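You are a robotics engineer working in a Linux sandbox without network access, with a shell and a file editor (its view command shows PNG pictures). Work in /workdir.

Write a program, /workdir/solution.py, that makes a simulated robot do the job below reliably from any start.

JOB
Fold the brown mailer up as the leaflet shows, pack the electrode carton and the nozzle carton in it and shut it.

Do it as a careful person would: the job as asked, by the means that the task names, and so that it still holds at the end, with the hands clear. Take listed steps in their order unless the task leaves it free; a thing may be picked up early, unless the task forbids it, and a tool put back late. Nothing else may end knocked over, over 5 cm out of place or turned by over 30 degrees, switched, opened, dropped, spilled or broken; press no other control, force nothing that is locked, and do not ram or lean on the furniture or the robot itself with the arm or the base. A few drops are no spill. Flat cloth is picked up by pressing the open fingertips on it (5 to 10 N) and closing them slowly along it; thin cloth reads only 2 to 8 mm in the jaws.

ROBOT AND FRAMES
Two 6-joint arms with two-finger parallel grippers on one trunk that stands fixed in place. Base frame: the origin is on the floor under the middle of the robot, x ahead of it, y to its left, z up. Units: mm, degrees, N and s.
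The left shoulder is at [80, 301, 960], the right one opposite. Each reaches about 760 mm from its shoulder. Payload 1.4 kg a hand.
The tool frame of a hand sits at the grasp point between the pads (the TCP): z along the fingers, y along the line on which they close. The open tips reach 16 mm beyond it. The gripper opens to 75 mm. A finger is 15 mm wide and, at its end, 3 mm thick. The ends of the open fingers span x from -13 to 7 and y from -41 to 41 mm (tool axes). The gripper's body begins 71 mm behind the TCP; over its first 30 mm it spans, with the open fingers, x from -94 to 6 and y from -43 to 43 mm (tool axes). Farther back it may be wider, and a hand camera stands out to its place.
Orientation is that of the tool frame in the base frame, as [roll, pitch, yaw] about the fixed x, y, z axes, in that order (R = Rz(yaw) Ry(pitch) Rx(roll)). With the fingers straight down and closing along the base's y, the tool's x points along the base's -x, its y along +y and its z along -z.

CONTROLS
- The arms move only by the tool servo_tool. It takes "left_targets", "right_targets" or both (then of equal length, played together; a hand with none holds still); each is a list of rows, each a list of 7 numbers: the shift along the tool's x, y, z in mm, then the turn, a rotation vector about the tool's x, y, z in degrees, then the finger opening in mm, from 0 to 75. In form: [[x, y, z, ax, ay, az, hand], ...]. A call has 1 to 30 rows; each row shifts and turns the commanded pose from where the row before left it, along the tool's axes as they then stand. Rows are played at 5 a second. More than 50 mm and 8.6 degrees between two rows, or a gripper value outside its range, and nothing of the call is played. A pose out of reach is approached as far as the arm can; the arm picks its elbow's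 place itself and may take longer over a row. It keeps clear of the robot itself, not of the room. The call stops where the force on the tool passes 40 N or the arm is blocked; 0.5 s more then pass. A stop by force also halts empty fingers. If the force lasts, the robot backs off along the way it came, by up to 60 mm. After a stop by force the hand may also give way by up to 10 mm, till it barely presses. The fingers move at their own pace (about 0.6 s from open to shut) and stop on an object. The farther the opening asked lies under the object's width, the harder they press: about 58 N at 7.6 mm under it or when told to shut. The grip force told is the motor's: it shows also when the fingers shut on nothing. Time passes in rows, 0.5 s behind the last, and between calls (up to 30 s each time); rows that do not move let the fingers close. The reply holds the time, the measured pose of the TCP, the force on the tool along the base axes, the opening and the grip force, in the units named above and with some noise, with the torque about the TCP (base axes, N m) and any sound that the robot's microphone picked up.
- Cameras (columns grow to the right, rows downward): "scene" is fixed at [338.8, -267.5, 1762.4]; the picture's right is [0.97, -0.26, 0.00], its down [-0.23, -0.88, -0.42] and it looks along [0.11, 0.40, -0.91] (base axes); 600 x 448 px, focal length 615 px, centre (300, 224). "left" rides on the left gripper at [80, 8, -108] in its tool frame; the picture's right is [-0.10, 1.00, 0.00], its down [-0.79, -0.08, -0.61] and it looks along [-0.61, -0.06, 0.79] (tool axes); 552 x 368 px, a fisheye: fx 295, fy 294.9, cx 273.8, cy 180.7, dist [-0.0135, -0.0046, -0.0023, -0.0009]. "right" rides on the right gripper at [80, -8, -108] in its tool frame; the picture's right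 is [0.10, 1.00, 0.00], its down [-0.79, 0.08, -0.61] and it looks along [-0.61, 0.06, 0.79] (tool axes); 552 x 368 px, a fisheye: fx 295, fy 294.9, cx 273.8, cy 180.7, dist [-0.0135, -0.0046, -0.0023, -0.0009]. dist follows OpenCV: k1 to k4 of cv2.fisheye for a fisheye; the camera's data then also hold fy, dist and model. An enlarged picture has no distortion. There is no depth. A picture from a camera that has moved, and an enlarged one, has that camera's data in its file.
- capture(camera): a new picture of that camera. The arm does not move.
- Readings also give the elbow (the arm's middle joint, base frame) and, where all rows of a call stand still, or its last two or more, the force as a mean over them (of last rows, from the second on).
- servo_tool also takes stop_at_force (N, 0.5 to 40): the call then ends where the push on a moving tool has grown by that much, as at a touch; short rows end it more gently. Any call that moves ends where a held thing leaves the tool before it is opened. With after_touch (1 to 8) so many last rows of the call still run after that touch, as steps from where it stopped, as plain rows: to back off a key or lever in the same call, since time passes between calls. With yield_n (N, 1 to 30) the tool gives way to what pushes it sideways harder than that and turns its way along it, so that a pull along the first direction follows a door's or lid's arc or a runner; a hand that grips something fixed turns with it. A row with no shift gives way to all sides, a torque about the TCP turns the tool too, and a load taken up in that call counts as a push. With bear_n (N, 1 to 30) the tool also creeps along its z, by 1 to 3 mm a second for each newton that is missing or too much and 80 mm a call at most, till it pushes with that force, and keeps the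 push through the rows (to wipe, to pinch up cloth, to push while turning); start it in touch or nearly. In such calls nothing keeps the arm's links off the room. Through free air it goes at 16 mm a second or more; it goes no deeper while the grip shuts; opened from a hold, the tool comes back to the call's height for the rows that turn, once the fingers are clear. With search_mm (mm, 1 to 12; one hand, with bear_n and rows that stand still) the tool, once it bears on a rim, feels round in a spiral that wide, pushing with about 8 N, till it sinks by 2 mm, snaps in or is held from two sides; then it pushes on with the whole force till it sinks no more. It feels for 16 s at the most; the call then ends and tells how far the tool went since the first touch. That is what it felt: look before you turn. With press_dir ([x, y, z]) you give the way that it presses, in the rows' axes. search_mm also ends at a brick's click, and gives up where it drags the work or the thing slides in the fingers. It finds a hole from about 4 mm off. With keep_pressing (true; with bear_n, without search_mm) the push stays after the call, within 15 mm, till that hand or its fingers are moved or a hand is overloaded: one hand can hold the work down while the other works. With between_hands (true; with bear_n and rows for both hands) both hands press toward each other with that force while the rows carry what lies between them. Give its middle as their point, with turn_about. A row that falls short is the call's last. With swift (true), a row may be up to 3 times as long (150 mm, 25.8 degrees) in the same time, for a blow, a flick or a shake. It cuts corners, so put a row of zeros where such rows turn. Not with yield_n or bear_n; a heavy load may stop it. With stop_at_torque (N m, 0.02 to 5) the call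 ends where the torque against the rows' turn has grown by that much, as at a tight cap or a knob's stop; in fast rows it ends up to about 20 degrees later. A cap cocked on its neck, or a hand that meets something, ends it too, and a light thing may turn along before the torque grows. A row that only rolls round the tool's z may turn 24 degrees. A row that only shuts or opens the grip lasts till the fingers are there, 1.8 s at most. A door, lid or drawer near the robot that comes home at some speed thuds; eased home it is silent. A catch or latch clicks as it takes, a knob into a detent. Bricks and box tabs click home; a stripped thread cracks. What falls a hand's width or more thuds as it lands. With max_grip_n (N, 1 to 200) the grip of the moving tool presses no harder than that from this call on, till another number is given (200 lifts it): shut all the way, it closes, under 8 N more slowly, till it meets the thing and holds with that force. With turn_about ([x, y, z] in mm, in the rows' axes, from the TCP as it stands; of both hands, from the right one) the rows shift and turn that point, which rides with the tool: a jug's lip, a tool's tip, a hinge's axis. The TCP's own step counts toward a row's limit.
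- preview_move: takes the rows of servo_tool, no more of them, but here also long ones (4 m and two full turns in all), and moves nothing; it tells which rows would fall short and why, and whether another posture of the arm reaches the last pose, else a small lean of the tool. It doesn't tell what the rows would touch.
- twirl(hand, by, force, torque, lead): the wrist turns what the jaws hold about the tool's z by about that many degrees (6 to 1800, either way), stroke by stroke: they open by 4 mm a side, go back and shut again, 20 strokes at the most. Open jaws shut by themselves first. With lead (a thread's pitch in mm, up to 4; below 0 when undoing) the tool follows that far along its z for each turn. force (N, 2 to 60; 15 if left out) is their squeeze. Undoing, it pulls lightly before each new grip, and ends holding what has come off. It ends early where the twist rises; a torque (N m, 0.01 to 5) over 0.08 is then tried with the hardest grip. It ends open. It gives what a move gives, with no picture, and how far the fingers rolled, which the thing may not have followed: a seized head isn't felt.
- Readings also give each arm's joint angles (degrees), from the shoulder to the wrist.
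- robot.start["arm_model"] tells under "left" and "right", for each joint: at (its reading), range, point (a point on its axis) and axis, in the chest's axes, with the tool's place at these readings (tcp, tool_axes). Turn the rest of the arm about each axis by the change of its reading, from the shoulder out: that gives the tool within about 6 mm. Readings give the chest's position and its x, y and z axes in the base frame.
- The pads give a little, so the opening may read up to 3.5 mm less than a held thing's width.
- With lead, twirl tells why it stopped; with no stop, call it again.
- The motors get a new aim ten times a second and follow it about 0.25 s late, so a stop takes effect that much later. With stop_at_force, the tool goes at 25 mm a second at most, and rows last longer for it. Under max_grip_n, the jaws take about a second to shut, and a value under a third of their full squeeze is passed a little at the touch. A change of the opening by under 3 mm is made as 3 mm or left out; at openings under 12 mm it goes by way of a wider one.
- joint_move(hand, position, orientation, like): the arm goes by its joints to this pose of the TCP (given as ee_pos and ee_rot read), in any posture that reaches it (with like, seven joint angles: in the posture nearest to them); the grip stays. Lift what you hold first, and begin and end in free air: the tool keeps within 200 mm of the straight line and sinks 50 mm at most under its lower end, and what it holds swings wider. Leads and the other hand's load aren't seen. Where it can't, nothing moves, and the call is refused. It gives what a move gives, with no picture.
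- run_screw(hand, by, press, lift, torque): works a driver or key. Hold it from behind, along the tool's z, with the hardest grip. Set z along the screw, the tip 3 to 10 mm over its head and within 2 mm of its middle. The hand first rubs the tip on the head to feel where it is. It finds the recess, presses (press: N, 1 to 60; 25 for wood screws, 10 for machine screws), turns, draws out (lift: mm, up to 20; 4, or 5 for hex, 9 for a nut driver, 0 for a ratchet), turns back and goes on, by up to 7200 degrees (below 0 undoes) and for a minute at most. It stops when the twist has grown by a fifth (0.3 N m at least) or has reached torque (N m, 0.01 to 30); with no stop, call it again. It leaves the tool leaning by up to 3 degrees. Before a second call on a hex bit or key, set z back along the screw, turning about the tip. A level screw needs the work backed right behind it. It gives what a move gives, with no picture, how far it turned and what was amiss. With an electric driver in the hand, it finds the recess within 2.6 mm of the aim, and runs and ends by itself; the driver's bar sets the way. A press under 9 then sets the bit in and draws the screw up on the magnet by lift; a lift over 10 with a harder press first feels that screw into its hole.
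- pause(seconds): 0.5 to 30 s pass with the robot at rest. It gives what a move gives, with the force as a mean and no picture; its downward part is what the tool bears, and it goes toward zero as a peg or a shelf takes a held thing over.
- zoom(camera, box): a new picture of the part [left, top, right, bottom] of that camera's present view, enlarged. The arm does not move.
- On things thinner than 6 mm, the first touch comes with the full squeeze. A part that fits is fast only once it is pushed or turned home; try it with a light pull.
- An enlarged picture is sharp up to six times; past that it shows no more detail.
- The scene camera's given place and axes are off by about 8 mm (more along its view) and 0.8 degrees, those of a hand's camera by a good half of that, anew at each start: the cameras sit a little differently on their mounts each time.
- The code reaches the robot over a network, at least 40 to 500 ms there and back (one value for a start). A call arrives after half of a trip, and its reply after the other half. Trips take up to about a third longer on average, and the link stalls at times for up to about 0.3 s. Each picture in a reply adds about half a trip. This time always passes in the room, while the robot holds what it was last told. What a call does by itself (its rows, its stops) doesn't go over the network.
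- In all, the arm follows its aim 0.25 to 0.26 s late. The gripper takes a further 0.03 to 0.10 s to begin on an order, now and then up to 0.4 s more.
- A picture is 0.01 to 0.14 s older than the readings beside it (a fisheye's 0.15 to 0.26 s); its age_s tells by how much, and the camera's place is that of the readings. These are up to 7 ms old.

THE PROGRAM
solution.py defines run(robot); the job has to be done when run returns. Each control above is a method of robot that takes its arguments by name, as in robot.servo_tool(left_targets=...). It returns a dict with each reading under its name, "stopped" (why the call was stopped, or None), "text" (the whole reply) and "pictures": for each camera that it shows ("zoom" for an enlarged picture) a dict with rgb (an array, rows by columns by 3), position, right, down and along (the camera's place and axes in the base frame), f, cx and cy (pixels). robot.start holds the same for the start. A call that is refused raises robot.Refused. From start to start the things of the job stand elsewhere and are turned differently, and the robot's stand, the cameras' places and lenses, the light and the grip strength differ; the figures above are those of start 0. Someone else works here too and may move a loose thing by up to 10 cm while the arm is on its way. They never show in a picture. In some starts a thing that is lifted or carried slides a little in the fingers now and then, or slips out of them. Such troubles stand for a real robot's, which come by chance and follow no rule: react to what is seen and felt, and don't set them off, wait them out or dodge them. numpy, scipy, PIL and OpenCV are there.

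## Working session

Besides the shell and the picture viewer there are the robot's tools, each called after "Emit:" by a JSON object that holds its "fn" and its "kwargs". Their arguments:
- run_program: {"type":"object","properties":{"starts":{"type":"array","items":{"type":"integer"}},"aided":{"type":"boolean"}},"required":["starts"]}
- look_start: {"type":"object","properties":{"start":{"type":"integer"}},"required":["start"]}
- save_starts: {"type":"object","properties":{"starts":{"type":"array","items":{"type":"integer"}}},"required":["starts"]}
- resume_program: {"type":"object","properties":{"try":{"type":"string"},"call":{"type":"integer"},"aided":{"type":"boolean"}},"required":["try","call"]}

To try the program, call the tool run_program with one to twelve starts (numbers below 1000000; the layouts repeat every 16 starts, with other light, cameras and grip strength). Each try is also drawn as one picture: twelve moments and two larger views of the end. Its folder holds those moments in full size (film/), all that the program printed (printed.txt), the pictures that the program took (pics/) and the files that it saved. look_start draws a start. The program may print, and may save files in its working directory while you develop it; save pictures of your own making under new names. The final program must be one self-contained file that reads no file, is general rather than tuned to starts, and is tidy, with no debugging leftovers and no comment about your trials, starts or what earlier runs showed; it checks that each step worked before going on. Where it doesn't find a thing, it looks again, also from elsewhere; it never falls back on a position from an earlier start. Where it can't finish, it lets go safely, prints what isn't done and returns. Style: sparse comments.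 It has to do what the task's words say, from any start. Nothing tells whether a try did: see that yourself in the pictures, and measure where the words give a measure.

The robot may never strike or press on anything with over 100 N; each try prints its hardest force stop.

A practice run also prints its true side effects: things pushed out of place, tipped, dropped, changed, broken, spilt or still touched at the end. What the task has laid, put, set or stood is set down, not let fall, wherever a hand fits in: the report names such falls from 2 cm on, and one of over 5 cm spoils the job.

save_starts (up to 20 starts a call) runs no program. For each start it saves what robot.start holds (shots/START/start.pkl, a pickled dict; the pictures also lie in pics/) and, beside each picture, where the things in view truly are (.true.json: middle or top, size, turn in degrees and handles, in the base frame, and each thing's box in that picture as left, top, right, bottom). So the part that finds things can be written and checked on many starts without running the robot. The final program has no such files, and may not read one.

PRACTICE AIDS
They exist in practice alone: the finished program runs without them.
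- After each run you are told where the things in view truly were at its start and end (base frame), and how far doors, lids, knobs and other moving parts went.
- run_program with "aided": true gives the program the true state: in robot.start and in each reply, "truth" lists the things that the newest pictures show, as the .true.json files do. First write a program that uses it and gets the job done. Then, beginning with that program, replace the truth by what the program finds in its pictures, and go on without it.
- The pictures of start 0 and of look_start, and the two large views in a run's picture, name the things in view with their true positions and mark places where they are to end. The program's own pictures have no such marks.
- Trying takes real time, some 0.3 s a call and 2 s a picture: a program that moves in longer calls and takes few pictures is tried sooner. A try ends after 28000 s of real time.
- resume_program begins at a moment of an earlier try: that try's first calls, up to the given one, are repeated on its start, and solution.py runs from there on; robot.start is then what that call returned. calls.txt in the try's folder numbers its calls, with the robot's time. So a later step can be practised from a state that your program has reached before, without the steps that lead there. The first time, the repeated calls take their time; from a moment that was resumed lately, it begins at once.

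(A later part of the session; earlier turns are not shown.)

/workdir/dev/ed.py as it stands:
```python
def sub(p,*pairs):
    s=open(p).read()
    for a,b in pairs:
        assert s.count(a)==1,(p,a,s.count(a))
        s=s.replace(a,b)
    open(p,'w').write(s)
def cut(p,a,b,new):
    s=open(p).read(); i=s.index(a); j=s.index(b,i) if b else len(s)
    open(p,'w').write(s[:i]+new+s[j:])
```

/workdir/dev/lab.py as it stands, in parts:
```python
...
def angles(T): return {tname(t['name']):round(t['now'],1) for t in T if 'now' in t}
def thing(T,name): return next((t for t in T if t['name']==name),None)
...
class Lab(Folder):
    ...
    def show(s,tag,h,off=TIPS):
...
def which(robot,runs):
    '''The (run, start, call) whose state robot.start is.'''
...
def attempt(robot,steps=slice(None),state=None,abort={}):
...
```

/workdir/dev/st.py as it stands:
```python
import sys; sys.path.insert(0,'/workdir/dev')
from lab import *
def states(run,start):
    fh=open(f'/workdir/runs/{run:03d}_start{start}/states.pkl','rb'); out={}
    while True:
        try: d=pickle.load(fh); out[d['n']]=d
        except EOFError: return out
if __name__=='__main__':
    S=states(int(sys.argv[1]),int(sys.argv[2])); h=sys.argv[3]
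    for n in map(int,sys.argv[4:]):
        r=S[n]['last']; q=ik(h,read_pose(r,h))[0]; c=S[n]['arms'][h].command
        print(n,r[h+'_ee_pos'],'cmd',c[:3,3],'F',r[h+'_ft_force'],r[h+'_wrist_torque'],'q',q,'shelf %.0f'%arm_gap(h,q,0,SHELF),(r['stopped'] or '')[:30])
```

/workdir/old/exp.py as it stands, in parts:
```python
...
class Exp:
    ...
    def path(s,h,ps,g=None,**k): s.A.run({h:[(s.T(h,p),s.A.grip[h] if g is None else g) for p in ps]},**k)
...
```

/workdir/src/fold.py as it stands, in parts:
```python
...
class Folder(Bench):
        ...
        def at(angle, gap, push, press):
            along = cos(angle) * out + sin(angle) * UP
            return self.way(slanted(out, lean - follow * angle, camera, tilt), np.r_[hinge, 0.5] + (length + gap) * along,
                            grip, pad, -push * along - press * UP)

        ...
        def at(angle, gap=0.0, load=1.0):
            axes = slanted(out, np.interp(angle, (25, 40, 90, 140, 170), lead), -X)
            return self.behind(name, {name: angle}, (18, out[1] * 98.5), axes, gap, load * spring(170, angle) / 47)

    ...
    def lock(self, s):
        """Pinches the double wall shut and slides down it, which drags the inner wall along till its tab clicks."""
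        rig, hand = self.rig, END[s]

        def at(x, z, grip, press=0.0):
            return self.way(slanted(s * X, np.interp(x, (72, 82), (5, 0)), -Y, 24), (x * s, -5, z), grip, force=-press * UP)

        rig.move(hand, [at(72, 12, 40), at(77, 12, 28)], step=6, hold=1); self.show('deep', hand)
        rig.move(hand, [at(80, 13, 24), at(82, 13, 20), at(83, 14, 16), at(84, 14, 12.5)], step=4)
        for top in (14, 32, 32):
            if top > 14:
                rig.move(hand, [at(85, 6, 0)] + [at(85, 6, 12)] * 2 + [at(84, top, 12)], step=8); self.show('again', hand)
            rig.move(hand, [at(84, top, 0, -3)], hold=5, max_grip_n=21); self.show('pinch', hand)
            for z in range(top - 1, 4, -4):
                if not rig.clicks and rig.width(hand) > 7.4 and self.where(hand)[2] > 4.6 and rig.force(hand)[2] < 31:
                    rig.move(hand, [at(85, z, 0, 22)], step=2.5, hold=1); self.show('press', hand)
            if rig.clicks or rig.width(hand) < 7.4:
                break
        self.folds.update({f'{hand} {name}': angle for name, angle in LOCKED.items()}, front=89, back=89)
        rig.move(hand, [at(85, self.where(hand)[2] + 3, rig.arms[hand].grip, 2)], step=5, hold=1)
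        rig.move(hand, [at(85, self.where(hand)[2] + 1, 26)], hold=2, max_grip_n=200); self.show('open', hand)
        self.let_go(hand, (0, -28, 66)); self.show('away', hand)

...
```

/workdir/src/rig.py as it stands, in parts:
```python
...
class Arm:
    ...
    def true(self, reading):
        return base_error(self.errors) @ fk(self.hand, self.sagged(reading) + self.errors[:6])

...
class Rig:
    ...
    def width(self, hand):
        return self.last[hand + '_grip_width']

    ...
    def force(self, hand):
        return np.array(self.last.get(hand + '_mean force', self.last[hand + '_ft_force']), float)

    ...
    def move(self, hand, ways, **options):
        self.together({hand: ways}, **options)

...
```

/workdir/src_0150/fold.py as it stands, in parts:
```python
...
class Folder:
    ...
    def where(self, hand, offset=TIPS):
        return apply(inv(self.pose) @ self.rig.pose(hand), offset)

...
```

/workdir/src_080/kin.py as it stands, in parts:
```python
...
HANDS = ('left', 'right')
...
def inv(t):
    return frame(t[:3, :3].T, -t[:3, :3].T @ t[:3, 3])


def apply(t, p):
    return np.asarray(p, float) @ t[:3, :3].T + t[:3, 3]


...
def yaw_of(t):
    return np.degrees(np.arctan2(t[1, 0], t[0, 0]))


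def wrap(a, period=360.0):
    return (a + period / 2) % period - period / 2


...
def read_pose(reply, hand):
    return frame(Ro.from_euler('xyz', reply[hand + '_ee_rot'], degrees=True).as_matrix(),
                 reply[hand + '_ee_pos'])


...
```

```bash
cd /workdir; python3 - <<'E'
import sys; sys.path.insert(0,'dev')
from ed import *
sub('src/fold.py',("""            rig.move(hand, [at(84, top, 0, -3)], hold=5, max_grip_n=21); self.show('pinch', hand)
            for z in range(top - 1, 4, -4):
                if not rig.clicks and rig.width(hand) > 7.4 and self.where(hand)[2] > 4.6 and rig.force(hand)[2] < 31:
                    rig.move(hand, [at(85, z, 0, 22)], step=2.5, hold=1); self.show('press', hand)
""","""            rig.move(hand, [at(84, top, 0)], hold=6, max_grip_n=7); self.show('touch', hand)
            rig.move(hand, [at(84, top, 0)], hold=3, max_grip_n=22); self.show('pinch', hand)
            z, step = top, 1
            while step >= 1 and z > 4 and not rig.clicks and rig.width(hand) > 7.4 and self.where(hand)[2] > 4.6:
                z -= step
                rig.move(hand, [at(85, z, 0, 20)], step=2.5, hold=1); self.show('press', hand)
                step = min(4, (33 - np.linalg.norm(rig.force(hand))) / 2.5)
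"""))
E
cat > solution.py <<'E'
import sys; sys.path.insert(0,'/workdir/dev')
from lab import *
def job(J):
    J.lock(-1)
def run(robot): attempt(robot,job,which(robot,[(83,73,244),(80,63,241)]))
E
```

```text
(no output)
```

Emit:
{"fn": "resume_program", "kwargs": {"try": "runs/083_start73", "call": 244, "aided": true}}

```text
start 73: the program ran to its end; ended at 626 s after 9 calls; force stops 0; side effects: sp box is still touched; picture: runs/085_start73/film.png
truly, at the start (base frame, mm): brown mailer middle [399.0, -125.0, 741.0], turned -9.0 degrees; electrode carton middle [424.0, 269.0, 748.0], turned 83.0 degrees; brown mailer inside top [400.0, -121.0, 743.0], turned -9.0 degrees; nozzle carton middle [288.0, -336.0, 748.0], turned -141.0 degrees; brown mailer left front ear middle [281.0, -187.0, 741.0], turned to -0.0 degrees (shut 90.0, open 0.0); brown mailer front wall middle [386.0, -204.0, 741.0], turned to 0.0 degrees (shut 90.0, open 0.0); brown mailer left outer wall middle [282.0, -106.0, 741.0], turned to -0.0 degrees (shut 90.0, open 0.0); brown mailer left wall top middle [250.0, -101.0, 741.0], turned to -0.0 degrees (shut 90.0, open 0.0); brown mailer left inner wall middle [218.0, -96.0, 741.0], turned to -0.0 degrees (shut 90.0, open 0.0); brown mailer right front ear middle [493.0, -220.0, 741.0], turned to -0.0 degrees (shut 90.0, open 0.0); brown mailer left back ear middle [305.0, -29.0, 741.0], turned to 0.0 degrees (shut 90.0, open 0.0); brown mailer back wall middle [412.0, -45.0, 741.0], turned to -0.0 degrees (shut 90.0, open 0.0); brown mailer right outer wall middle [516.0, -143.0, 741.0], turned to -0.0 degrees (shut 90.0, open 0.0); brown mailer right wall top middle [548.0, -148.0, 741.0], turned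 to -0.0 degrees (shut 90.0, open 0.0); brown mailer right back ear middle [518.0, -63.0, 741.0], turned to 0.0 degrees (shut 90.0, open 0.0); brown mailer right inner wall middle [580.0, -153.0, 741.0], turned to -0.0 degrees (shut 90.0, open 0.0)
truly, at the end (base frame, mm): brown mailer middle [395.0, 1.0, 741.0], turned -89.0 degrees; electrode carton middle [406.0, 386.0, 748.0], turned -1.0 degrees; brown mailer inside top [399.0, 1.0, 743.0], turned -89.0 degrees; nozzle carton middle [410.0, -391.0, 748.0], turned 180.0 degrees; brown mailer right front ear middle [366.0, -85.0, 770.0], turned to 88.1 degrees (shut 90.0, open 0.0); brown mailer left wall top middle [393.0, 86.0, 801.0], turned to 81.9 degrees (shut 90.0, open 0.0); brown mailer right back ear middle [426.0, -87.0, 770.0], turned to 82.4 degrees (shut 90.0, open 0.0); brown mailer left front ear middle [363.0, 85.0, 770.0], turned to 89.4 degrees (shut 90.0, open 0.0); brown mailer front wall middle [342.0, 0.0, 771.0], turned to 88.3 degrees (shut 90.0, open 0.0); brown mailer left inner wall middle [393.0, 82.0, 773.0], turned to 97.3 degrees (shut 90.0, open 0.0); brown mailer left outer wall middle [393.0, 89.0, 771.0], turned to 89.6 degrees (shut 90.0, open 0.0); brown mailer right outer wall middle [397.0, -117.0, 742.0], turned to 0.7 degrees (shut 90.0, open 0.0); brown mailer back wall middle [447.0, 2.0, 771.0], turned to 88.3 degrees (shut 90.0, open 0.0); brown mailer left lid wing middle [451.0, 100.0, 850.0], turned to 0.1 degrees (shut 90.0, open 0.0); brown mailer right wall top middle [397.0, -150.0, 742.0], turned to -0.1 degrees (shut 90.0, open 0.0); brown mailer lid middle [452.0, 2.0, 850.0], turned to -3.6 degrees (shut 90.0, open 0.0)
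truly, parts that move: brown mailer left front ear turns from 90 (shut) to 0 (open) degrees: -0 at the start, -0 to 89.8 on the way, 89.4 at the end; brown mailer front wall turns from 90 (shut) to 0 (open) degrees: 0 at the start, 0 to 88.3 on the way, 88.3 at the end; brown mailer left outer wall turns from 90 (shut) to 0 (open) degrees: -0 at the start, -0 to 90.3 on the way, 89.6 at the end; brown mailer left wall top turns from 90 (shut) to 0 (open) degrees: -0 at the start, -0 to 88 on the way, 81.9 at the end; brown mailer left inner wall turns from 90 (shut) to 0 (open) degrees: -0 at the start, -0 to 110.7 on the way, 97.3 at the end; brown mailer right front ear turns from 90 (shut) to 0 (open) degrees: -0 at the start, -0 to 88.1 on the way, 88.1 at the end; brown mailer left back ear turns from 90 (shut) to 0 (open) degrees: 0 at the start, 0 to 0 on the way, 0 at the end; brown mailer back wall turns from 90 (shut) to 0 (open) degrees: -0 at the start, -0 to 88.5 on the way, 88.3 at the end
done 253 626
ABORTS []
INTERRUPTED stopped in row 6 (left hand): the held thing left the tool; the commanded pose is now the measured one []
INTERRUPTED stopped in row 6 (left hand): the held thing left the tool; the commanded pose is now the measured one []
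245 deep l [-81  -9   5] [-1 -1  6] g27.5/0  Louter=88.8 Linner=84.9 Ltop=81.8 front=83.5 back=86.6
247 touch l [-86  -8  13] [0 1 0] g9.2/6 0,-1/0/1 Louter=90.0 Linner=110.7 Ltop=69.3
248 pinch l [-86  -8  13] [1 2 0] g8.8/19  
249 press l [-88 -10   8] [ 0 -1 20] g8.8/19 -1,-1/0/0 Linner=108.2 Ltop=71.9
250 press l [-89 -10   6] [ 0 -4 25] g9.0/19  Linner=98.9 Ltop=81.5 front=85.5 back=87.7 heard=click
252 open l [-87  -7  10] [ 1  2 -1] g25.8/0  Linner=97.3 front=88.2
253 away l [-87 -35  76] [ 1  2 -1] g25.8/0
```

```bash
cd /workdir; sed -n 158,185p runs/083_start66/log.txt | cut -c1-220; sed -n 300,312p runs/083_start66/calls.txt | cut -c1-200; cat > /tmp/e.py <<'E'
import sys; sys.path.insert(0,'/workdir/dev')
from st import *
S=states(83,66); P=S[302]['pose']
for n in range(302,310):
    r=S[n]['last']; T=r.get('truth',[]); m=thing(T,'brown mailer'); A=angles(T)
    print(n,*[(apply(inv(P)@S[n]['arms'][h].true(read_pose(r,h)),TIPS).round(),r[h+'_grip_width'],np.round(r[h+'_ft_force'])) for h in HANDS],m and (m['centre'],m['tilt'],m['yaw']),{k:v for k,v in A.items() if k in('right top','right inner','right outer')})
E
python3 /tmp/e.py
```

```text
edge at 12.4
299 in r [195  -9   3] [1 2 0] g0.0/45 1,-1/0/0 Rinner=2.2 Rtop=14.4 Router=2.0
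301 rolled r [69 -7 34] [ 3 -2  5] g38.5/0  Rinner=40.6 Rtop=91.5 Router=90.4 Rfe=90.0 Rbe=90.0 front=83.7
302 deep r [75 -4 14] [ 1 -2  1] g27.4/0  Rinner=66.5 Rtop=92.8
Looking again: ABORT lock:deep/r.
314 LOOK regain 3 sup 0.34/400 err -432.4,-121.5/17.3 t 713
323 LOOK regain 3 sup 0.54/623 err -405.9,-113.0/17.8 t 736
TURNED right 3.0
332 LOOK regain 3 sup 0.67/105 err -142.2,-107.9/0.3 t 764
== 14 packing the electrode carton 333
carry [-25.  -56.1  38.7] -5.353913266726451
Looking again: the left hand has no free way to [ 139. -209.  830.].
340 LOOK regain 3 sup 0.02/6 err -169.1,-196.5/14.5 t 803
346 LOOK regain 2 sup 0.16/42 err -168.7,-180.3/-23.5 t 814
352 LOOK regain 2 sup 0.32/113 err -262.8,-103.9/-71.4 t 827
361 LOOK regain 3 sup 0.04/16 err -165.3,-195.8/16.9 t 850
Traceback (most recent call last):
  File "/workdir/dev/lab.py", line 133, in attempt
    print('==',k,what,J.rig.robot.n); J.achieve(*step)
                                      ~~~~~~~~~^^^^^^^
  File "/workdir/src/fold.py", line 536, in achieve
    self.withdraw() if self.edge is None else self.regain()
                                              ~~~~~~~~~~~^^
  File "/workdir/src/bench.py", line 231, in regain
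    self.look(HANDS, BOX_SIGHT, 25, least=0.45)
    ~~~~~~~~~^^^^^^^^^^^^^^^^^^^^^^^^^^^^^^^^^^
  File "/workdir/dev/lab.py", line 71, in look
    try: return Folder.look(s,hands,sight,moved,loose,least)
300 679.8 s servo_tool
301 682.8 s servo_tool
302 684.9 s servo_tool
303 686.5 s servo_tool
304 688.3 s servo_tool
305 689.7 s servo_tool
306 691.5 s servo_tool
307 696.5 s servo_tool
308 700.7 s servo_tool
309 701.0 s zoom
310 704.9 s servo_tool
311 705.2 s capture
312 708.7 s servo_tool
302 (array([-42., -10.,   4.]), 0.0, array([-3.,  4., 22.])) (array([75., -4., 14.]), 27.4, array([-2., -1.,  1.])) ([389.0, 8.0, 741.0], 0, -89.0) {'right inner': 66.5, 'right outer': 90.1, 'right top': 92.8}
303 (array([-40.,  -7.,   7.]), 0.0, array([1., 0., 0.])) (array([75., -5., 14.]), 27.4, array([-2., -2.,  2.])) ([389.0, 8.0, 741.0], 0, -89.0) {'right inner': 66.4, 'right outer': 89.8, 'right top': 93.1}
304 (array([-56., -15.,  62.]), 0.0, array([ 1., -0., -1.])) (array([75., -5., 14.]), 27.4, array([-1., -1.,  2.])) ([389.0, 8.0, 741.0], 0, -89.0) {'right inner': 66.3, 'right outer': 89.6, 'right top': 93.1}
305 (array([-56., -15.,  62.]), 0.0, array([ 2., -2., -2.])) (array([74., -5., 15.]), 27.4, array([ 0.,  2., -0.])) ([388.0, 9.0, 742.0], 0, -89.0) {'right inner': 66.3, 'right outer': 88.9, 'right top': 93.2}
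306 (array([-56., -15.,  62.]), 0.0, array([ 1., -0., -1.])) (array([ 75., -23.,  71.]), 27.4, array([ 1., -0., -1.])) ([364.0, 3.0, 775.0], 22, -87.0) {'right outer': 88.8, 'right inner': 65.3, 'right top': 92.5}
307 (array([-505., -179.,  192.]), 0.0, array([-1.,  0.,  0.])) (array([ 75., -23.,  71.]), 27.4, array([ 0.,  0., -1.])) ([364.0, 3.0, 776.0], 22, -87.0) {'right outer': 88.8, 'right inner': 65.1, 'right top': 92.5}
308 (array([-505., -179.,  193.]), 0.0, array([-0.,  0., -1.])) (array([ 512., -181.,  192.]), 27.4, array([-1.,  1., -1.])) ([210.0, -431.0, 894.0], 55, -95.0) {'right outer': 88.8, 'right inner': 64.9, 'right top': 91.9}
309 (array([-505., -179.,  193.]), 0.0, array([-0.,  0., -1.])) (array([ 512., -181.,  192.]), 27.4, array([-1.,  1., -1.])) ([210.0, -431.0, 894.0], 55, -95.0) {'right outer': 88.8, 'right inner': 64.9, 'right top': 91.9}
```

```bash
cd /workdir; sed -n '/== 14/,$p' runs/083_start67/log.txt | grep -v -E "SPOT|INSIDE| (at|grip|in|up|bend|curl) " | cut -c1-170 | tail -n 62; for s in 64 65 68 69 71 73 76 79; do tail -n 7 runs/083_start$s/log.txt | grep -E "down|off" | tail -n 4 | sed -E 's/  +/ /g; s/g7.*\/[0-9] //' | cut -d' ' -f2- | tr '\n' '|'; echo; done
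```

```text
354 LOOK regain 3 sup 0.93/941 err 0.5,-0.4/0.3 t 822
358 LOOK contents 2 sup 0.84/495 err 0.1,-2.0/0.4 t 833
371 put r [388   7   7] [0 0 0] g35.6/22  
380 over r [-2  5 88] [ 2 -2  0] g35.8/21  
383 put r [-1 25 26] [1 0 0] g35.8/21 -35,-3/-3/0 
384 open r [-1 25 26] [ 2 -2  0] g40.7/0 -34,2/0/0 
390 LOOK contents 2 sup 0.83/674 err 2.6,-1.6/0.4 t 907
394 astride r [83 -4 42] [0 0 0] g13.2/0 -3,2/0/0 lid=-3.6
395 wedge r [83 -3 17] [ 1 -1  9] g9.3/7  Rinner=93.4 Rtop=87.1
396 shoved r [83 -4 12] [ 1 -2  2] g25.3/0  Router=89.5
401 LOOK contents 2 sup 0.82/561 err 0.5,-2.3/0.3 Rinner=93(+6) t 940
405 astride r [83 -4 42] [ 2 -2  1] g12.8/0 0,2/0/0 
406 wedge r [84 -4 42] [ 0 -1  2] g8.8/57 -1,2/0/0 
407 shoved r [85 -7 10] [ 1 -1  1] g25.3/0  Rtop=85.7
412 LOOK contents 2 sup 0.85/646 err 0.8,-1.8/0.5 t 970
416 astride r [86 -7 40] [0 0 1] g14.3/0 -1,2/-1/0 
417 wedge r [83 -1 20] [ 2 -4 22] g8.7/42 -4,5/0/0 Rinner=86.4 Rtop=94.1
418 shoved r [85 -7 10] [ 0 -1  3] g24.8/0  Rtop=92.9
== 16 the right wing 419
carry [-25.  -52.2  39. ] 50.0
426 pinch l [-25 -50  41] [-1 -1  2] g2.8/29 -3,3/0/1 front=91.3
427 carried l [  9 -52  44] [-3 -2 -1] g2.8/29 30,-1/0/2 
429 set l [-26 -50  41] [1 1 0] g29.7/0 -4,2/0/0 lid=-1.8
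434 LOOK recentre 2 sup 0.95/644 err 0.0,-0.4/0.4 Rtop=93(-10) Rinner=87(+11) t 1025
439 pinch l [-32  57 177] [-1 -1  0] g2.1/57 0,0/0/0 tuck=2.6 lid=-2.7
440 hold l [-32  31 173] [-1  0 14] g2.0/56 0,1/-1/0 lid=9.8
443 60 r [ 99  15 112] [ 3  4 -1] g0.0/44 0,1/0/0 Rwing=59.7 tuck=0.2 lid=11.3
444 top r [ 51  22 117] [ 1 -1  0] g0.0/43  Rwing=154.3
444 top l [-31  27 172] [-5 -1 13] g2.0/56  
446 off r [100  12 113] [ 0 -3  0] g0.0/43  Rwing=91.4 lid=12.6
449 open l [-33  45 176] [0 0 1] g34.0/0 1,1/0/0 lid=3.5
455 LOOK first_wing 2 sup 0.89/648 err 0.4,-0.7/0.3 Rwing=91 Rtop=93(-10) Rinner=87(+12) t 1081
== 17 the left wing and the tuck flap 455
460 pinch r [ 33  42 174] [0 1 1] g2.1/57 0,0/0/0 tuck=-1.0 lid=4.8
461 hold r [ 33  30 170] [ 1 -1 14] g2.0/56 0,1/0/0 tuck=0.5 lid=10.7
464 60 l [-99  17 114] [-2  4 -1] g0.0/43 -1,1/0/0 Lwing=57.0 tuck=-1.0 lid=12.0
465 top l [-51  23 119] [-1 -2  0] g0.0/43  Lwing=159.2 lid=13.1
465 top r [ 32  26 169] [ 4  0 15] g2.1/57  
467 off l [-100   13  113] [1 0 0] g0.0/44  Lwing=94.8
474 wall l [-42 -53  43] [-5 -1 14] g2.5/56 -2,0/0/0 front=89.9 lid=-0.3
479 back r [ 32  48 169] [ 0 -1  0] g2.0/56  tuck=58.7 lid=-2.6 back=88.9
484 open r [ 32  25 166] [0 1 0] g34.0/0  tuck=50.2 lid=3.7 back=90.0
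489 LOOK wing_and_tuck 2 sup 0.87/696 err 0.3,-0.8/0.3 Rtop=92(-10) Rinner=87(+11) tuck=50(-3) Lwing=95(-4) t 1169
== 18 shutting the lid 489
496 half r [  0 -19 125] [0 0 2] g58.6/0 0,1/0/0 back=91.3 tuck=58.4 lid=44.7
496 half l [ 1 59 43] [ 1  2 -1] g0.0/38  
Looking again: ABORT close:curl.
509 LOOK regain 3 sup 0.93/1024 err 0.5,0.1/0.5 Rtop=92(-12) Rinner=87(+11) tuck=50(-2) lid=17 t 1221
516 half r [  0 -20 124] [0 0 2] g58.6/0 -1,0/-1/0 tuck=53.0
516 half l [ 0 58 43] [ 0  3 -1] g0.0/42  
523 LOOK close 3 sup 0.72/419 err 0.8,0.7/0.3 tuck=111 lid=52 Rtop=92(-10) Rinner=87(+11) t 1253
524 enter r [ -1 -12  97] [-2  0  2] g37.3/0  tuck=121.8
525 enter r [ -2 -15  92] [-2  1  2] g37.2/1  tuck=123.6 lid=54.7
526 enter r [ -3 -20  85] [0 0 3] g37.3/1 -1,2/-1/0 lid=59.4
527 enter r [ -4 -22  83] [0 0 3] g37.5/2 -2,1/-1/0 tuck=122.0 lid=60.9
528 free r [  0 -56  63] [-1  2  1] g74.8/1 0,-5/0/0 tuck=99.2 lid=78.6
529 down r [  2 -58  57] [ 4 -4 12] g74.6/0  tuck=95.0 lid=84.3
530 down r [ -1 -51  55] [ 3 -5 17] g74.7/0 -5,1/-1/0 Rtop=91.9 Rinner=87.4 Linner=99.2
531 down r [  1 -53  49] [ 4 -7 23] g74.7/0  tuck=93.4 lid=86.1
532 off r [  1 -53  49] [ 2 -5 20] g74.7/0 -6,1/-1/0 
533 off r [  2 -65 101] [-1  0 -2] g74.7/0  lid=85.1
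538 LOOK close 2 sup 0.84/541 err 0.8,-1.3/0.6 Rtop=92(-10) Rinner=87(+11) lid=85 tuck=94(-7) t 1286
down r [ 2 -56 50] [ 4 -4 15] back=89.0 tuck=85.6 lid=93.7|down r [ 3 -54 49] [ 5 -4 20] tuck=82.0 back=85.7 lid=96.9|off r [ 3 -54 49] [ 4 -4 20] |off r [ 4 -64 107] [ 1 -1 0] back=88.9 lid=93.0 tuck=86.3|
down r [ 3 -55 49] [ 4 -4 13] tuck=88.1 lid=91.5|down r [ 4 -55 47] [ 6 -8 23] |off r [ 3 -55 47] [ 6 -8 22] |off r [ 2 -63 104] [ 0 0 -2] |
down r [ 2 -56 50] [ 4 -5 14] front=89.1 tuck=87.2 lid=92.3|down r [ 2 -56 49] [ 3 -4 18] tuck=85.9 back=89.3 lid=93.4|off r [ 2 -56 49] [ 3 -3 17] |off r [ 0 -66 105] [ 1 0 -2] tuck=89.5 lid=89.8|
down r [ 1 -56 51] [ 2 -2 10] tuck=88.1 lid=91.4|down r [ 2 -56 49] [ 4 -5 21] |off r [ 2 -56 49] [ 4 -5 20] |off r [ 3 -69 102] [-1 1 -2] |
down r [ 1 -57 50] [ 3 -3 10] tuck=88.0 lid=91.5|down r [ 2 -57 49] [ 6 -5 17] |off r [ 2 -57 49] [ 4 -5 17] |off r [ 2 -66 102] [ 0 0 -1] |
down r [ 0 -57 50] [1 0 8] tuck=88.2 lid=91.4|down r [ 3 -56 49] [ 0 -4 14] |off r [ 3 -56 49] [ 2 -3 13] |off r [ 3 -65 107] [-1 2 -1] |
down r [ 4 -59 49] [ 5 -4 12] tuck=87.9 lid=91.7|down r [ 4 -56 48] [ 5 -5 16] tuck=84.5 back=88.0 lid=94.6|off r [ 4 -56 48] [ 5 -5 16] |off r [ 1 -63 108] [ 0 1 -1] back=88.9 tuck=85.6|
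down r [ 1 -56 50] [1 0 7] tuck=88.2 lid=91.4|down r [ 2 -56 49] [ 1 -1 10] |off r [ 2 -56 49] [ 1 -2 11] |off r [ 3 -65 103] [-1 1 -1] |
```

```bash
cd /workdir; sed -n '/== 14/,$p' runs/083_start67/log.txt | grep -E "SPOT|INSIDE|Looking|LOOK| (put|over|open|grip) " | cut -c1-170 | head -n 42; cat > /tmp/e.py <<'E'
import sys; sys.path.insert(0,'/workdir/dev')
from st import *
S=states(83,67)
for n in (402,419,434,489,538):
    d=S[n]; T=d['last'].get('truth',[]); P=d['pose']
    print(n,[(t['name'],apply(inv(P)@d['G'],t['centre']).round(),round(wrap(t['yaw']-yaw_of(P),180)),t['tilt']) for t in T if 'carton' in t['name']])
E
python3 /tmp/e.py; ls runs/083_start67/pics | tail -n 75 | grep png | tr '\n' ' '
```

```text
321 SPOT electrode left True -2.3,0.6/-0
323 SPOT electrode left True -4.3,0.6/-0
324 grip l [-386    6    6] [0 0 1] g37.7/24  
325 over l [ 2 -1 84] [-1 -2 -1] g37.6/23  
329 put l [ 0  1 16] [ 0 -1 12] g37.6/23  
330 open l [ 1  3 14] [-2 -2  1] g42.6/0  
338 LOOK contents 2 sup 0.89/635 err -0.7,-0.2/0.5 t 780
INSIDE electrode [  2. -19.  11.] (3, 0) [-2.  1.] 0.87
341 SPOT nozzle right True 0.7,-2.4/2
343 SPOT nozzle right True 0.7,-2.4/2
344 grip r [393   4  14] [0 0 0] g35.3/21  
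Looking again: the nozzle carton has slipped out.
354 LOOK regain 3 sup 0.93/941 err 0.5,-0.4/0.3 t 822
358 LOOK contents 2 sup 0.84/495 err 0.1,-2.0/0.4 t 833
INSIDE electrode [  1. -18.  11.] (3, 0) [ 1. -0.] 0.88
360 SPOT nozzle scene True -2.4,-2.3/1
362 SPOT nozzle right True -2.4,-2.3/1
364 SPOT nozzle right True -2.4,0.4/1
367 SPOT nozzle right True -2.5,-1.6/1
369 SPOT nozzle right True -0.5,-1.7/-1
370 grip r [199  16   6] [0 0 0] g35.6/22  
371 put r [388   7   7] [0 0 0] g35.6/22  
376 SPOT nozzle right True 1.7,-2.4/2
378 SPOT nozzle right True 1.7,-0.4/2
379 grip r [387  11  10] [0 0 0] g35.8/21  
380 over r [-2  5 88] [ 2 -2  0] g35.8/21  
383 put r [-1 25 26] [1 0 0] g35.8/21 -35,-3/-3/0 
384 open r [-1 25 26] [ 2 -2  0] g40.7/0 -34,2/0/0 
390 LOOK contents 2 sup 0.83/674 err 2.6,-1.6/0.4 t 907
INSIDE electrode [ -5. -21.  11.] (0, 0) [1. 1.] 0.85
INSIDE nozzle [32. 29. 11.] (-1, 0) [0. 1.] 0.89
401 LOOK contents 2 sup 0.82/561 err 0.5,-2.3/0.3 Rinner=93(+6) t 940
INSIDE electrode [ -3. -20.  11.] (1, 0) [3. 0.] 0.86
INSIDE nozzle [34. 30. 11.] (0, 0) [-2.  2.] 0.87
412 LOOK contents 2 sup 0.85/646 err 0.8,-1.8/0.5 t 970
INSIDE electrode [ -2. -20.  11.] (1, 0) [0. 0.] 0.86
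INSIDE nozzle [34. 30. 11.] (0, 0) [-1. -0.] 0.88
434 LOOK recentre 2 sup 0.95/644 err 0.0,-0.4/0.4 Rtop=93(-10) Rinner=87(+11) t 1025
449 open l [-33  45 176] [0 0 1] g34.0/0 1,1/0/0 lid=3.5
455 LOOK first_wing 2 sup 0.89/648 err 0.4,-0.7/0.3 Rwing=91 Rtop=93(-10) Rinner=87(+12) t 1081
484 open r [ 32  25 166] [0 1 0] g34.0/0  tuck=50.2 lid=3.7 back=90.0
489 LOOK wing_and_tuck 2 sup 0.87/696 err 0.3,-0.8/0.3 Rtop=92(-10) Rinner=87(+11) tuck=50(-3) Lwing=95(-4) t 1169
402 [('electrode carton', array([ -3., -20.,  11.]), 1, 0), ('nozzle carton', array([34., 30., 11.]), 0, 0)]
419 [('electrode carton', array([ -5., -19.,  11.]), 1, 0), ('nozzle carton', array([32., 31., 11.]), 0, 0)]
434 [('electrode carton', array([ -6., -22.,  11.]), 1, 0), ('nozzle carton', array([31., 29., 11.]), 0, 0)]
489 [('electrode carton', array([ -2., -23.,  11.]), 0, 0), ('nozzle carton', array([34., 27., 11.]), -1, 0)]
538 [('electrode carton', array([ -6., -21.,  11.]), 0, 0), ('nozzle carton', array([30., 31., 11.]), 1, 0)]
370_left.png 372_left.png 385_zoom.png 388_left.png 392_right.png 394_right.png 400_zoom.png 402_left.png 405_right.png 407_zoom.png 410_right.png 412_scene.png 414_right.png 416_right.png 419_right.png 421_right.png 428_right.png 430_right.png 441_zoom.png 443_right.png 453_zoom.png 455_right.png 464_zoom.png 466_right.png 487_zoom.png 489_left.png 509_zoom.png 511_right.png 545_zoom.png 547_right.png 562_zoom.png 565_left.png 568_right.png 580_zoom.png 581_left.png 582_right.png 596_zoom.png 598_right.png 
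```

```bash
cd /workdir; cat > /tmp/e.py <<'E'
import sys; sys.path.insert(0,'/workdir/dev')
from st import *
S=states(83,67); P=S[358]['pose']
for n in range(358,384):
    d=S[n]; r=d['last']; T=r.get('truth',[]); m=thing(T,'brown mailer')
    print(n,*[(apply(inv(P)@d['arms'][h].true(read_pose(r,h)),TIPS).round().astype(int).tolist()) for h in HANDS[1:]],m and (m['centre'],m['yaw']))
E
python3 /tmp/e.py; sed -n 1,60p src/shapes.py | grep -n -E "def |FINGER|BODY" 
```

```text
358 [3, -34, 112] ([402.0, -3.0, 741.0], -91.0)
359 [512, -181, 193] ([402.0, -3.0, 741.0], -91.0)
360 [512, -181, 193] ([402.0, -3.0, 741.0], -91.0)
361 [266, 3, 66] ([402.0, -3.0, 741.0], -91.0)
362 [266, 3, 66] ([402.0, -3.0, 741.0], -91.0)
363 [267, 5, 6] ([402.0, -3.0, 741.0], -91.0)
364 [267, 5, 6] ([402.0, -3.0, 741.0], -91.0)
365 [267, 4, 65] ([402.0, -3.0, 741.0], -91.0)
366 [199, 14, 68] ([399.0, 15.0, 741.0], -88.0)
367 [199, 14, 68] ([399.0, 15.0, 741.0], -88.0)
368 [200, 15, 7] ([393.0, 33.0, 741.0], -96.0)
369 [200, 15, 7] ([393.0, 33.0, 741.0], -96.0)
370 [199, 15, 6] ([393.0, 33.0, 741.0], -96.0)
371 [387, 6, 7] ([393.0, 33.0, 741.0], -96.0)
372 [387, 6, 6] ([393.0, 33.0, 741.0], -96.0)
373 [386, 5, 70] ([393.0, 33.0, 741.0], -96.0)
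374 [512, -180, 191] ([393.0, 33.0, 741.0], -96.0)
375 [387, 7, 70] ([393.0, 33.0, 741.0], -96.0)
376 [387, 7, 70] ([393.0, 33.0, 741.0], -96.0)
377 [387, 10, 10] ([393.0, 33.0, 741.0], -96.0)
378 [387, 10, 10] ([393.0, 33.0, 741.0], -96.0)
379 [386, 11, 10] ([393.0, 33.0, 741.0], -96.0)
380 [-2, 3, 88] ([393.0, 33.0, 741.0], -96.0)
381 [-1, 21, 46] ([395.0, 33.0, 741.0], -95.0)
382 [0, 22, 45] ([396.0, 32.0, 741.0], -94.0)
383 [-2, 23, 26] ([397.0, 32.0, 741.0], -94.0)
14:def mirrored(half):
18:def make_panels():
44:def panel_frames(pose, folds):
52:def level(points, z):
56:def fill(outline, step):
```

```bash
cd /workdir; cat dev/jumps.py | head -20; timeout 500 python3 dev/jumps.py 2>&1 | tail -n 25 | cut -c1-170
```

```text
import sys; sys.path.insert(0,'/workdir/dev')
from st import *
for d in sorted(glob.glob('/workdir/runs/0[67]*_start*')):
    if not os.path.exists(d+'/states.pkl'): continue
    run,start=d.split('/')[-1].split('_start')
    try: S=states(int(run),int(start))
    except Exception as e: continue
    last={}; near={}
    for n,s in S.items():
        r=s['last']
        for name in ('brown mailer','electrode carton','nozzle carton'):
            t=thing(r.get('truth',[]),name)
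            if name in last:
                near[name]=min([near[name]]+[r[h+'_ee_pos'][2]+1000*(np.linalg.norm(np.subtract(r[h+'_ee_pos'][:2],last[name][1][:2]))>(280 if name[0]=='b' else 60)) for h in HANDS])
            if t:
                c=np.array(t['centre'])
                if name in last and np.linalg.norm(c-last[name][1])>12 and near[name]>800: print(run,start,name,last[name][0],n,last[name][1],c,[r[h+'_ee_pos'] for h in HANDS])
                last[name]=(n,c); near[name]=min(r[h+'_ee_pos'][2]+1000*(np.linalg.norm(np.subtract(r[h+'_ee_pos'][:2],c[:2]))>(280 if name[0]=='b' else 60)) for h in HANDS)
062 14 electrode carton 304 305 [392.   4. 751.] [416.   3. 751.] [[500.4, 45.5, 816.4], [377.7, -3.5, 820.6]]
062 14 nozzle carton 304 305 [439.   5. 751.] [462.   9. 751.] [[500.4, 45.5, 816.4], [377.7, -3.5, 820.6]]
067 28 nozzle carton 36 37 [ 530. -272.  748.] [ 501. -326.  748.] [[233.3, 527.0, 952.7], [534.9, -270.0, 824.9]]
067 28 nozzle carton 38 39 [ 501. -326.  748.] [ 485. -355.  748.] [[233.3, 527.0, 952.7], [224.0, -520.7, 950.5]]
067 30 nozzle carton 297 298 [426.  -2. 830.] [442.  -5. 787.] [[222.0, 510.5, 950.9], [442.1, -13.0, 800.5]]
076 28 nozzle carton 297 298 [422.  -7. 834.] [438.  -8. 790.] [[230.0, 525.3, 954.2], [429.4, 1.2, 812.1]]
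076 28 brown mailer 376 377 [393. -11. 741.] [408. -25. 741.] [[230.1, 524.9, 953.1], [222.1, -523.2, 943.1]]
076 28 electrode carton 376 377 [371. -15. 751.] [385. -32. 751.] [[230.1, 524.9, 953.1], [222.1, -523.2, 943.1]]
076 28 nozzle carton 376 377 [420. -11. 751.] [434. -20. 751.] [[230.1, 524.9, 953.1], [222.1, -523.2, 943.1]]
076 33 brown mailer 386 387 [372. -10. 741.] [383. -40. 741.] [[214.3, 505.2, 963.2], [208.2, -500.6, 955.9]]
076 33 electrode carton 386 387 [354.  -6. 751.] [364. -38. 751.] [[214.3, 505.2, 963.2], [208.2, -500.6, 955.9]]
076 33 nozzle carton 386 387 [402. -12. 751.] [413. -39. 751.] [[214.3, 505.2, 963.2], [208.2, -500.6, 955.9]]
076 37 electrode carton 281 282 [416. 376. 748.] [485. 399. 748.] [[411.3, 379.6, 827.1], [215.7, -511.4, 953.5]]
076 37 electrode carton 283 284 [485. 399. 748.] [511. 407. 748.] [[506.6, 411.5, 827.9], [215.7, -511.4, 953.5]]
076 37 brown mailer 287 288 [395.  -9. 741.] [ 338. -179.  742.] [[385.9, -14.9, 843.9], [215.7, -511.4, 953.5]]
076 37 electrode carton 304 305 [387.  -9. 748.] [424. 102. 748.] [[228.0, 514.1, 951.7], [336.0, -194.2, 840.7]]
076 37 brown mailer 317 318 [334.  -6. 742.] [338. -24. 742.] [[348.5, 26.0, 924.4], [217.0, -508.2, 953.3]]
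076 37 brown mailer 319 320 [339. -24. 742.] [340. -26. 757.] [[378.7, -3.8, 929.8], [217.0, -508.3, 953.3]]
076 37 brown mailer 321 322 [340. -26. 757.] [340. -24. 743.] [[362.7, 11.3, 923.1], [277.4, -93.1, 869.8]]
076 37 brown mailer 336 337 [343. -33. 742.] [359. -47. 747.] [[226.9, 514.9, 951.6], [314.4, -52.6, 913.1]]
076 40 nozzle carton 278 279 [407.   8. 827.] [423.   6. 783.] [[211.0, 504.1, 950.2], [418.4, 13.2, 807.0]]
076 40 brown mailer 357 358 [385.   2. 741.] [409. -16. 741.] [[212.4, 505.8, 953.2], [221.3, -514.7, 950.6]]
076 40 electrode carton 357 358 [365.   2. 751.] [388. -19. 751.] [[212.4, 505.8, 953.2], [221.3, -514.7, 950.6]]
076 40 nozzle carton 357 358 [412.   4. 751.] [434.  -5. 751.] [[212.4, 505.8, 953.2], [221.3, -514.7, 950.6]]
076 41 nozzle carton 260 261 [410.   1. 828.] [428.  -1. 784.] [[216.1, 505.1, 947.6], [425.2, 0.4, 800.7]]
```

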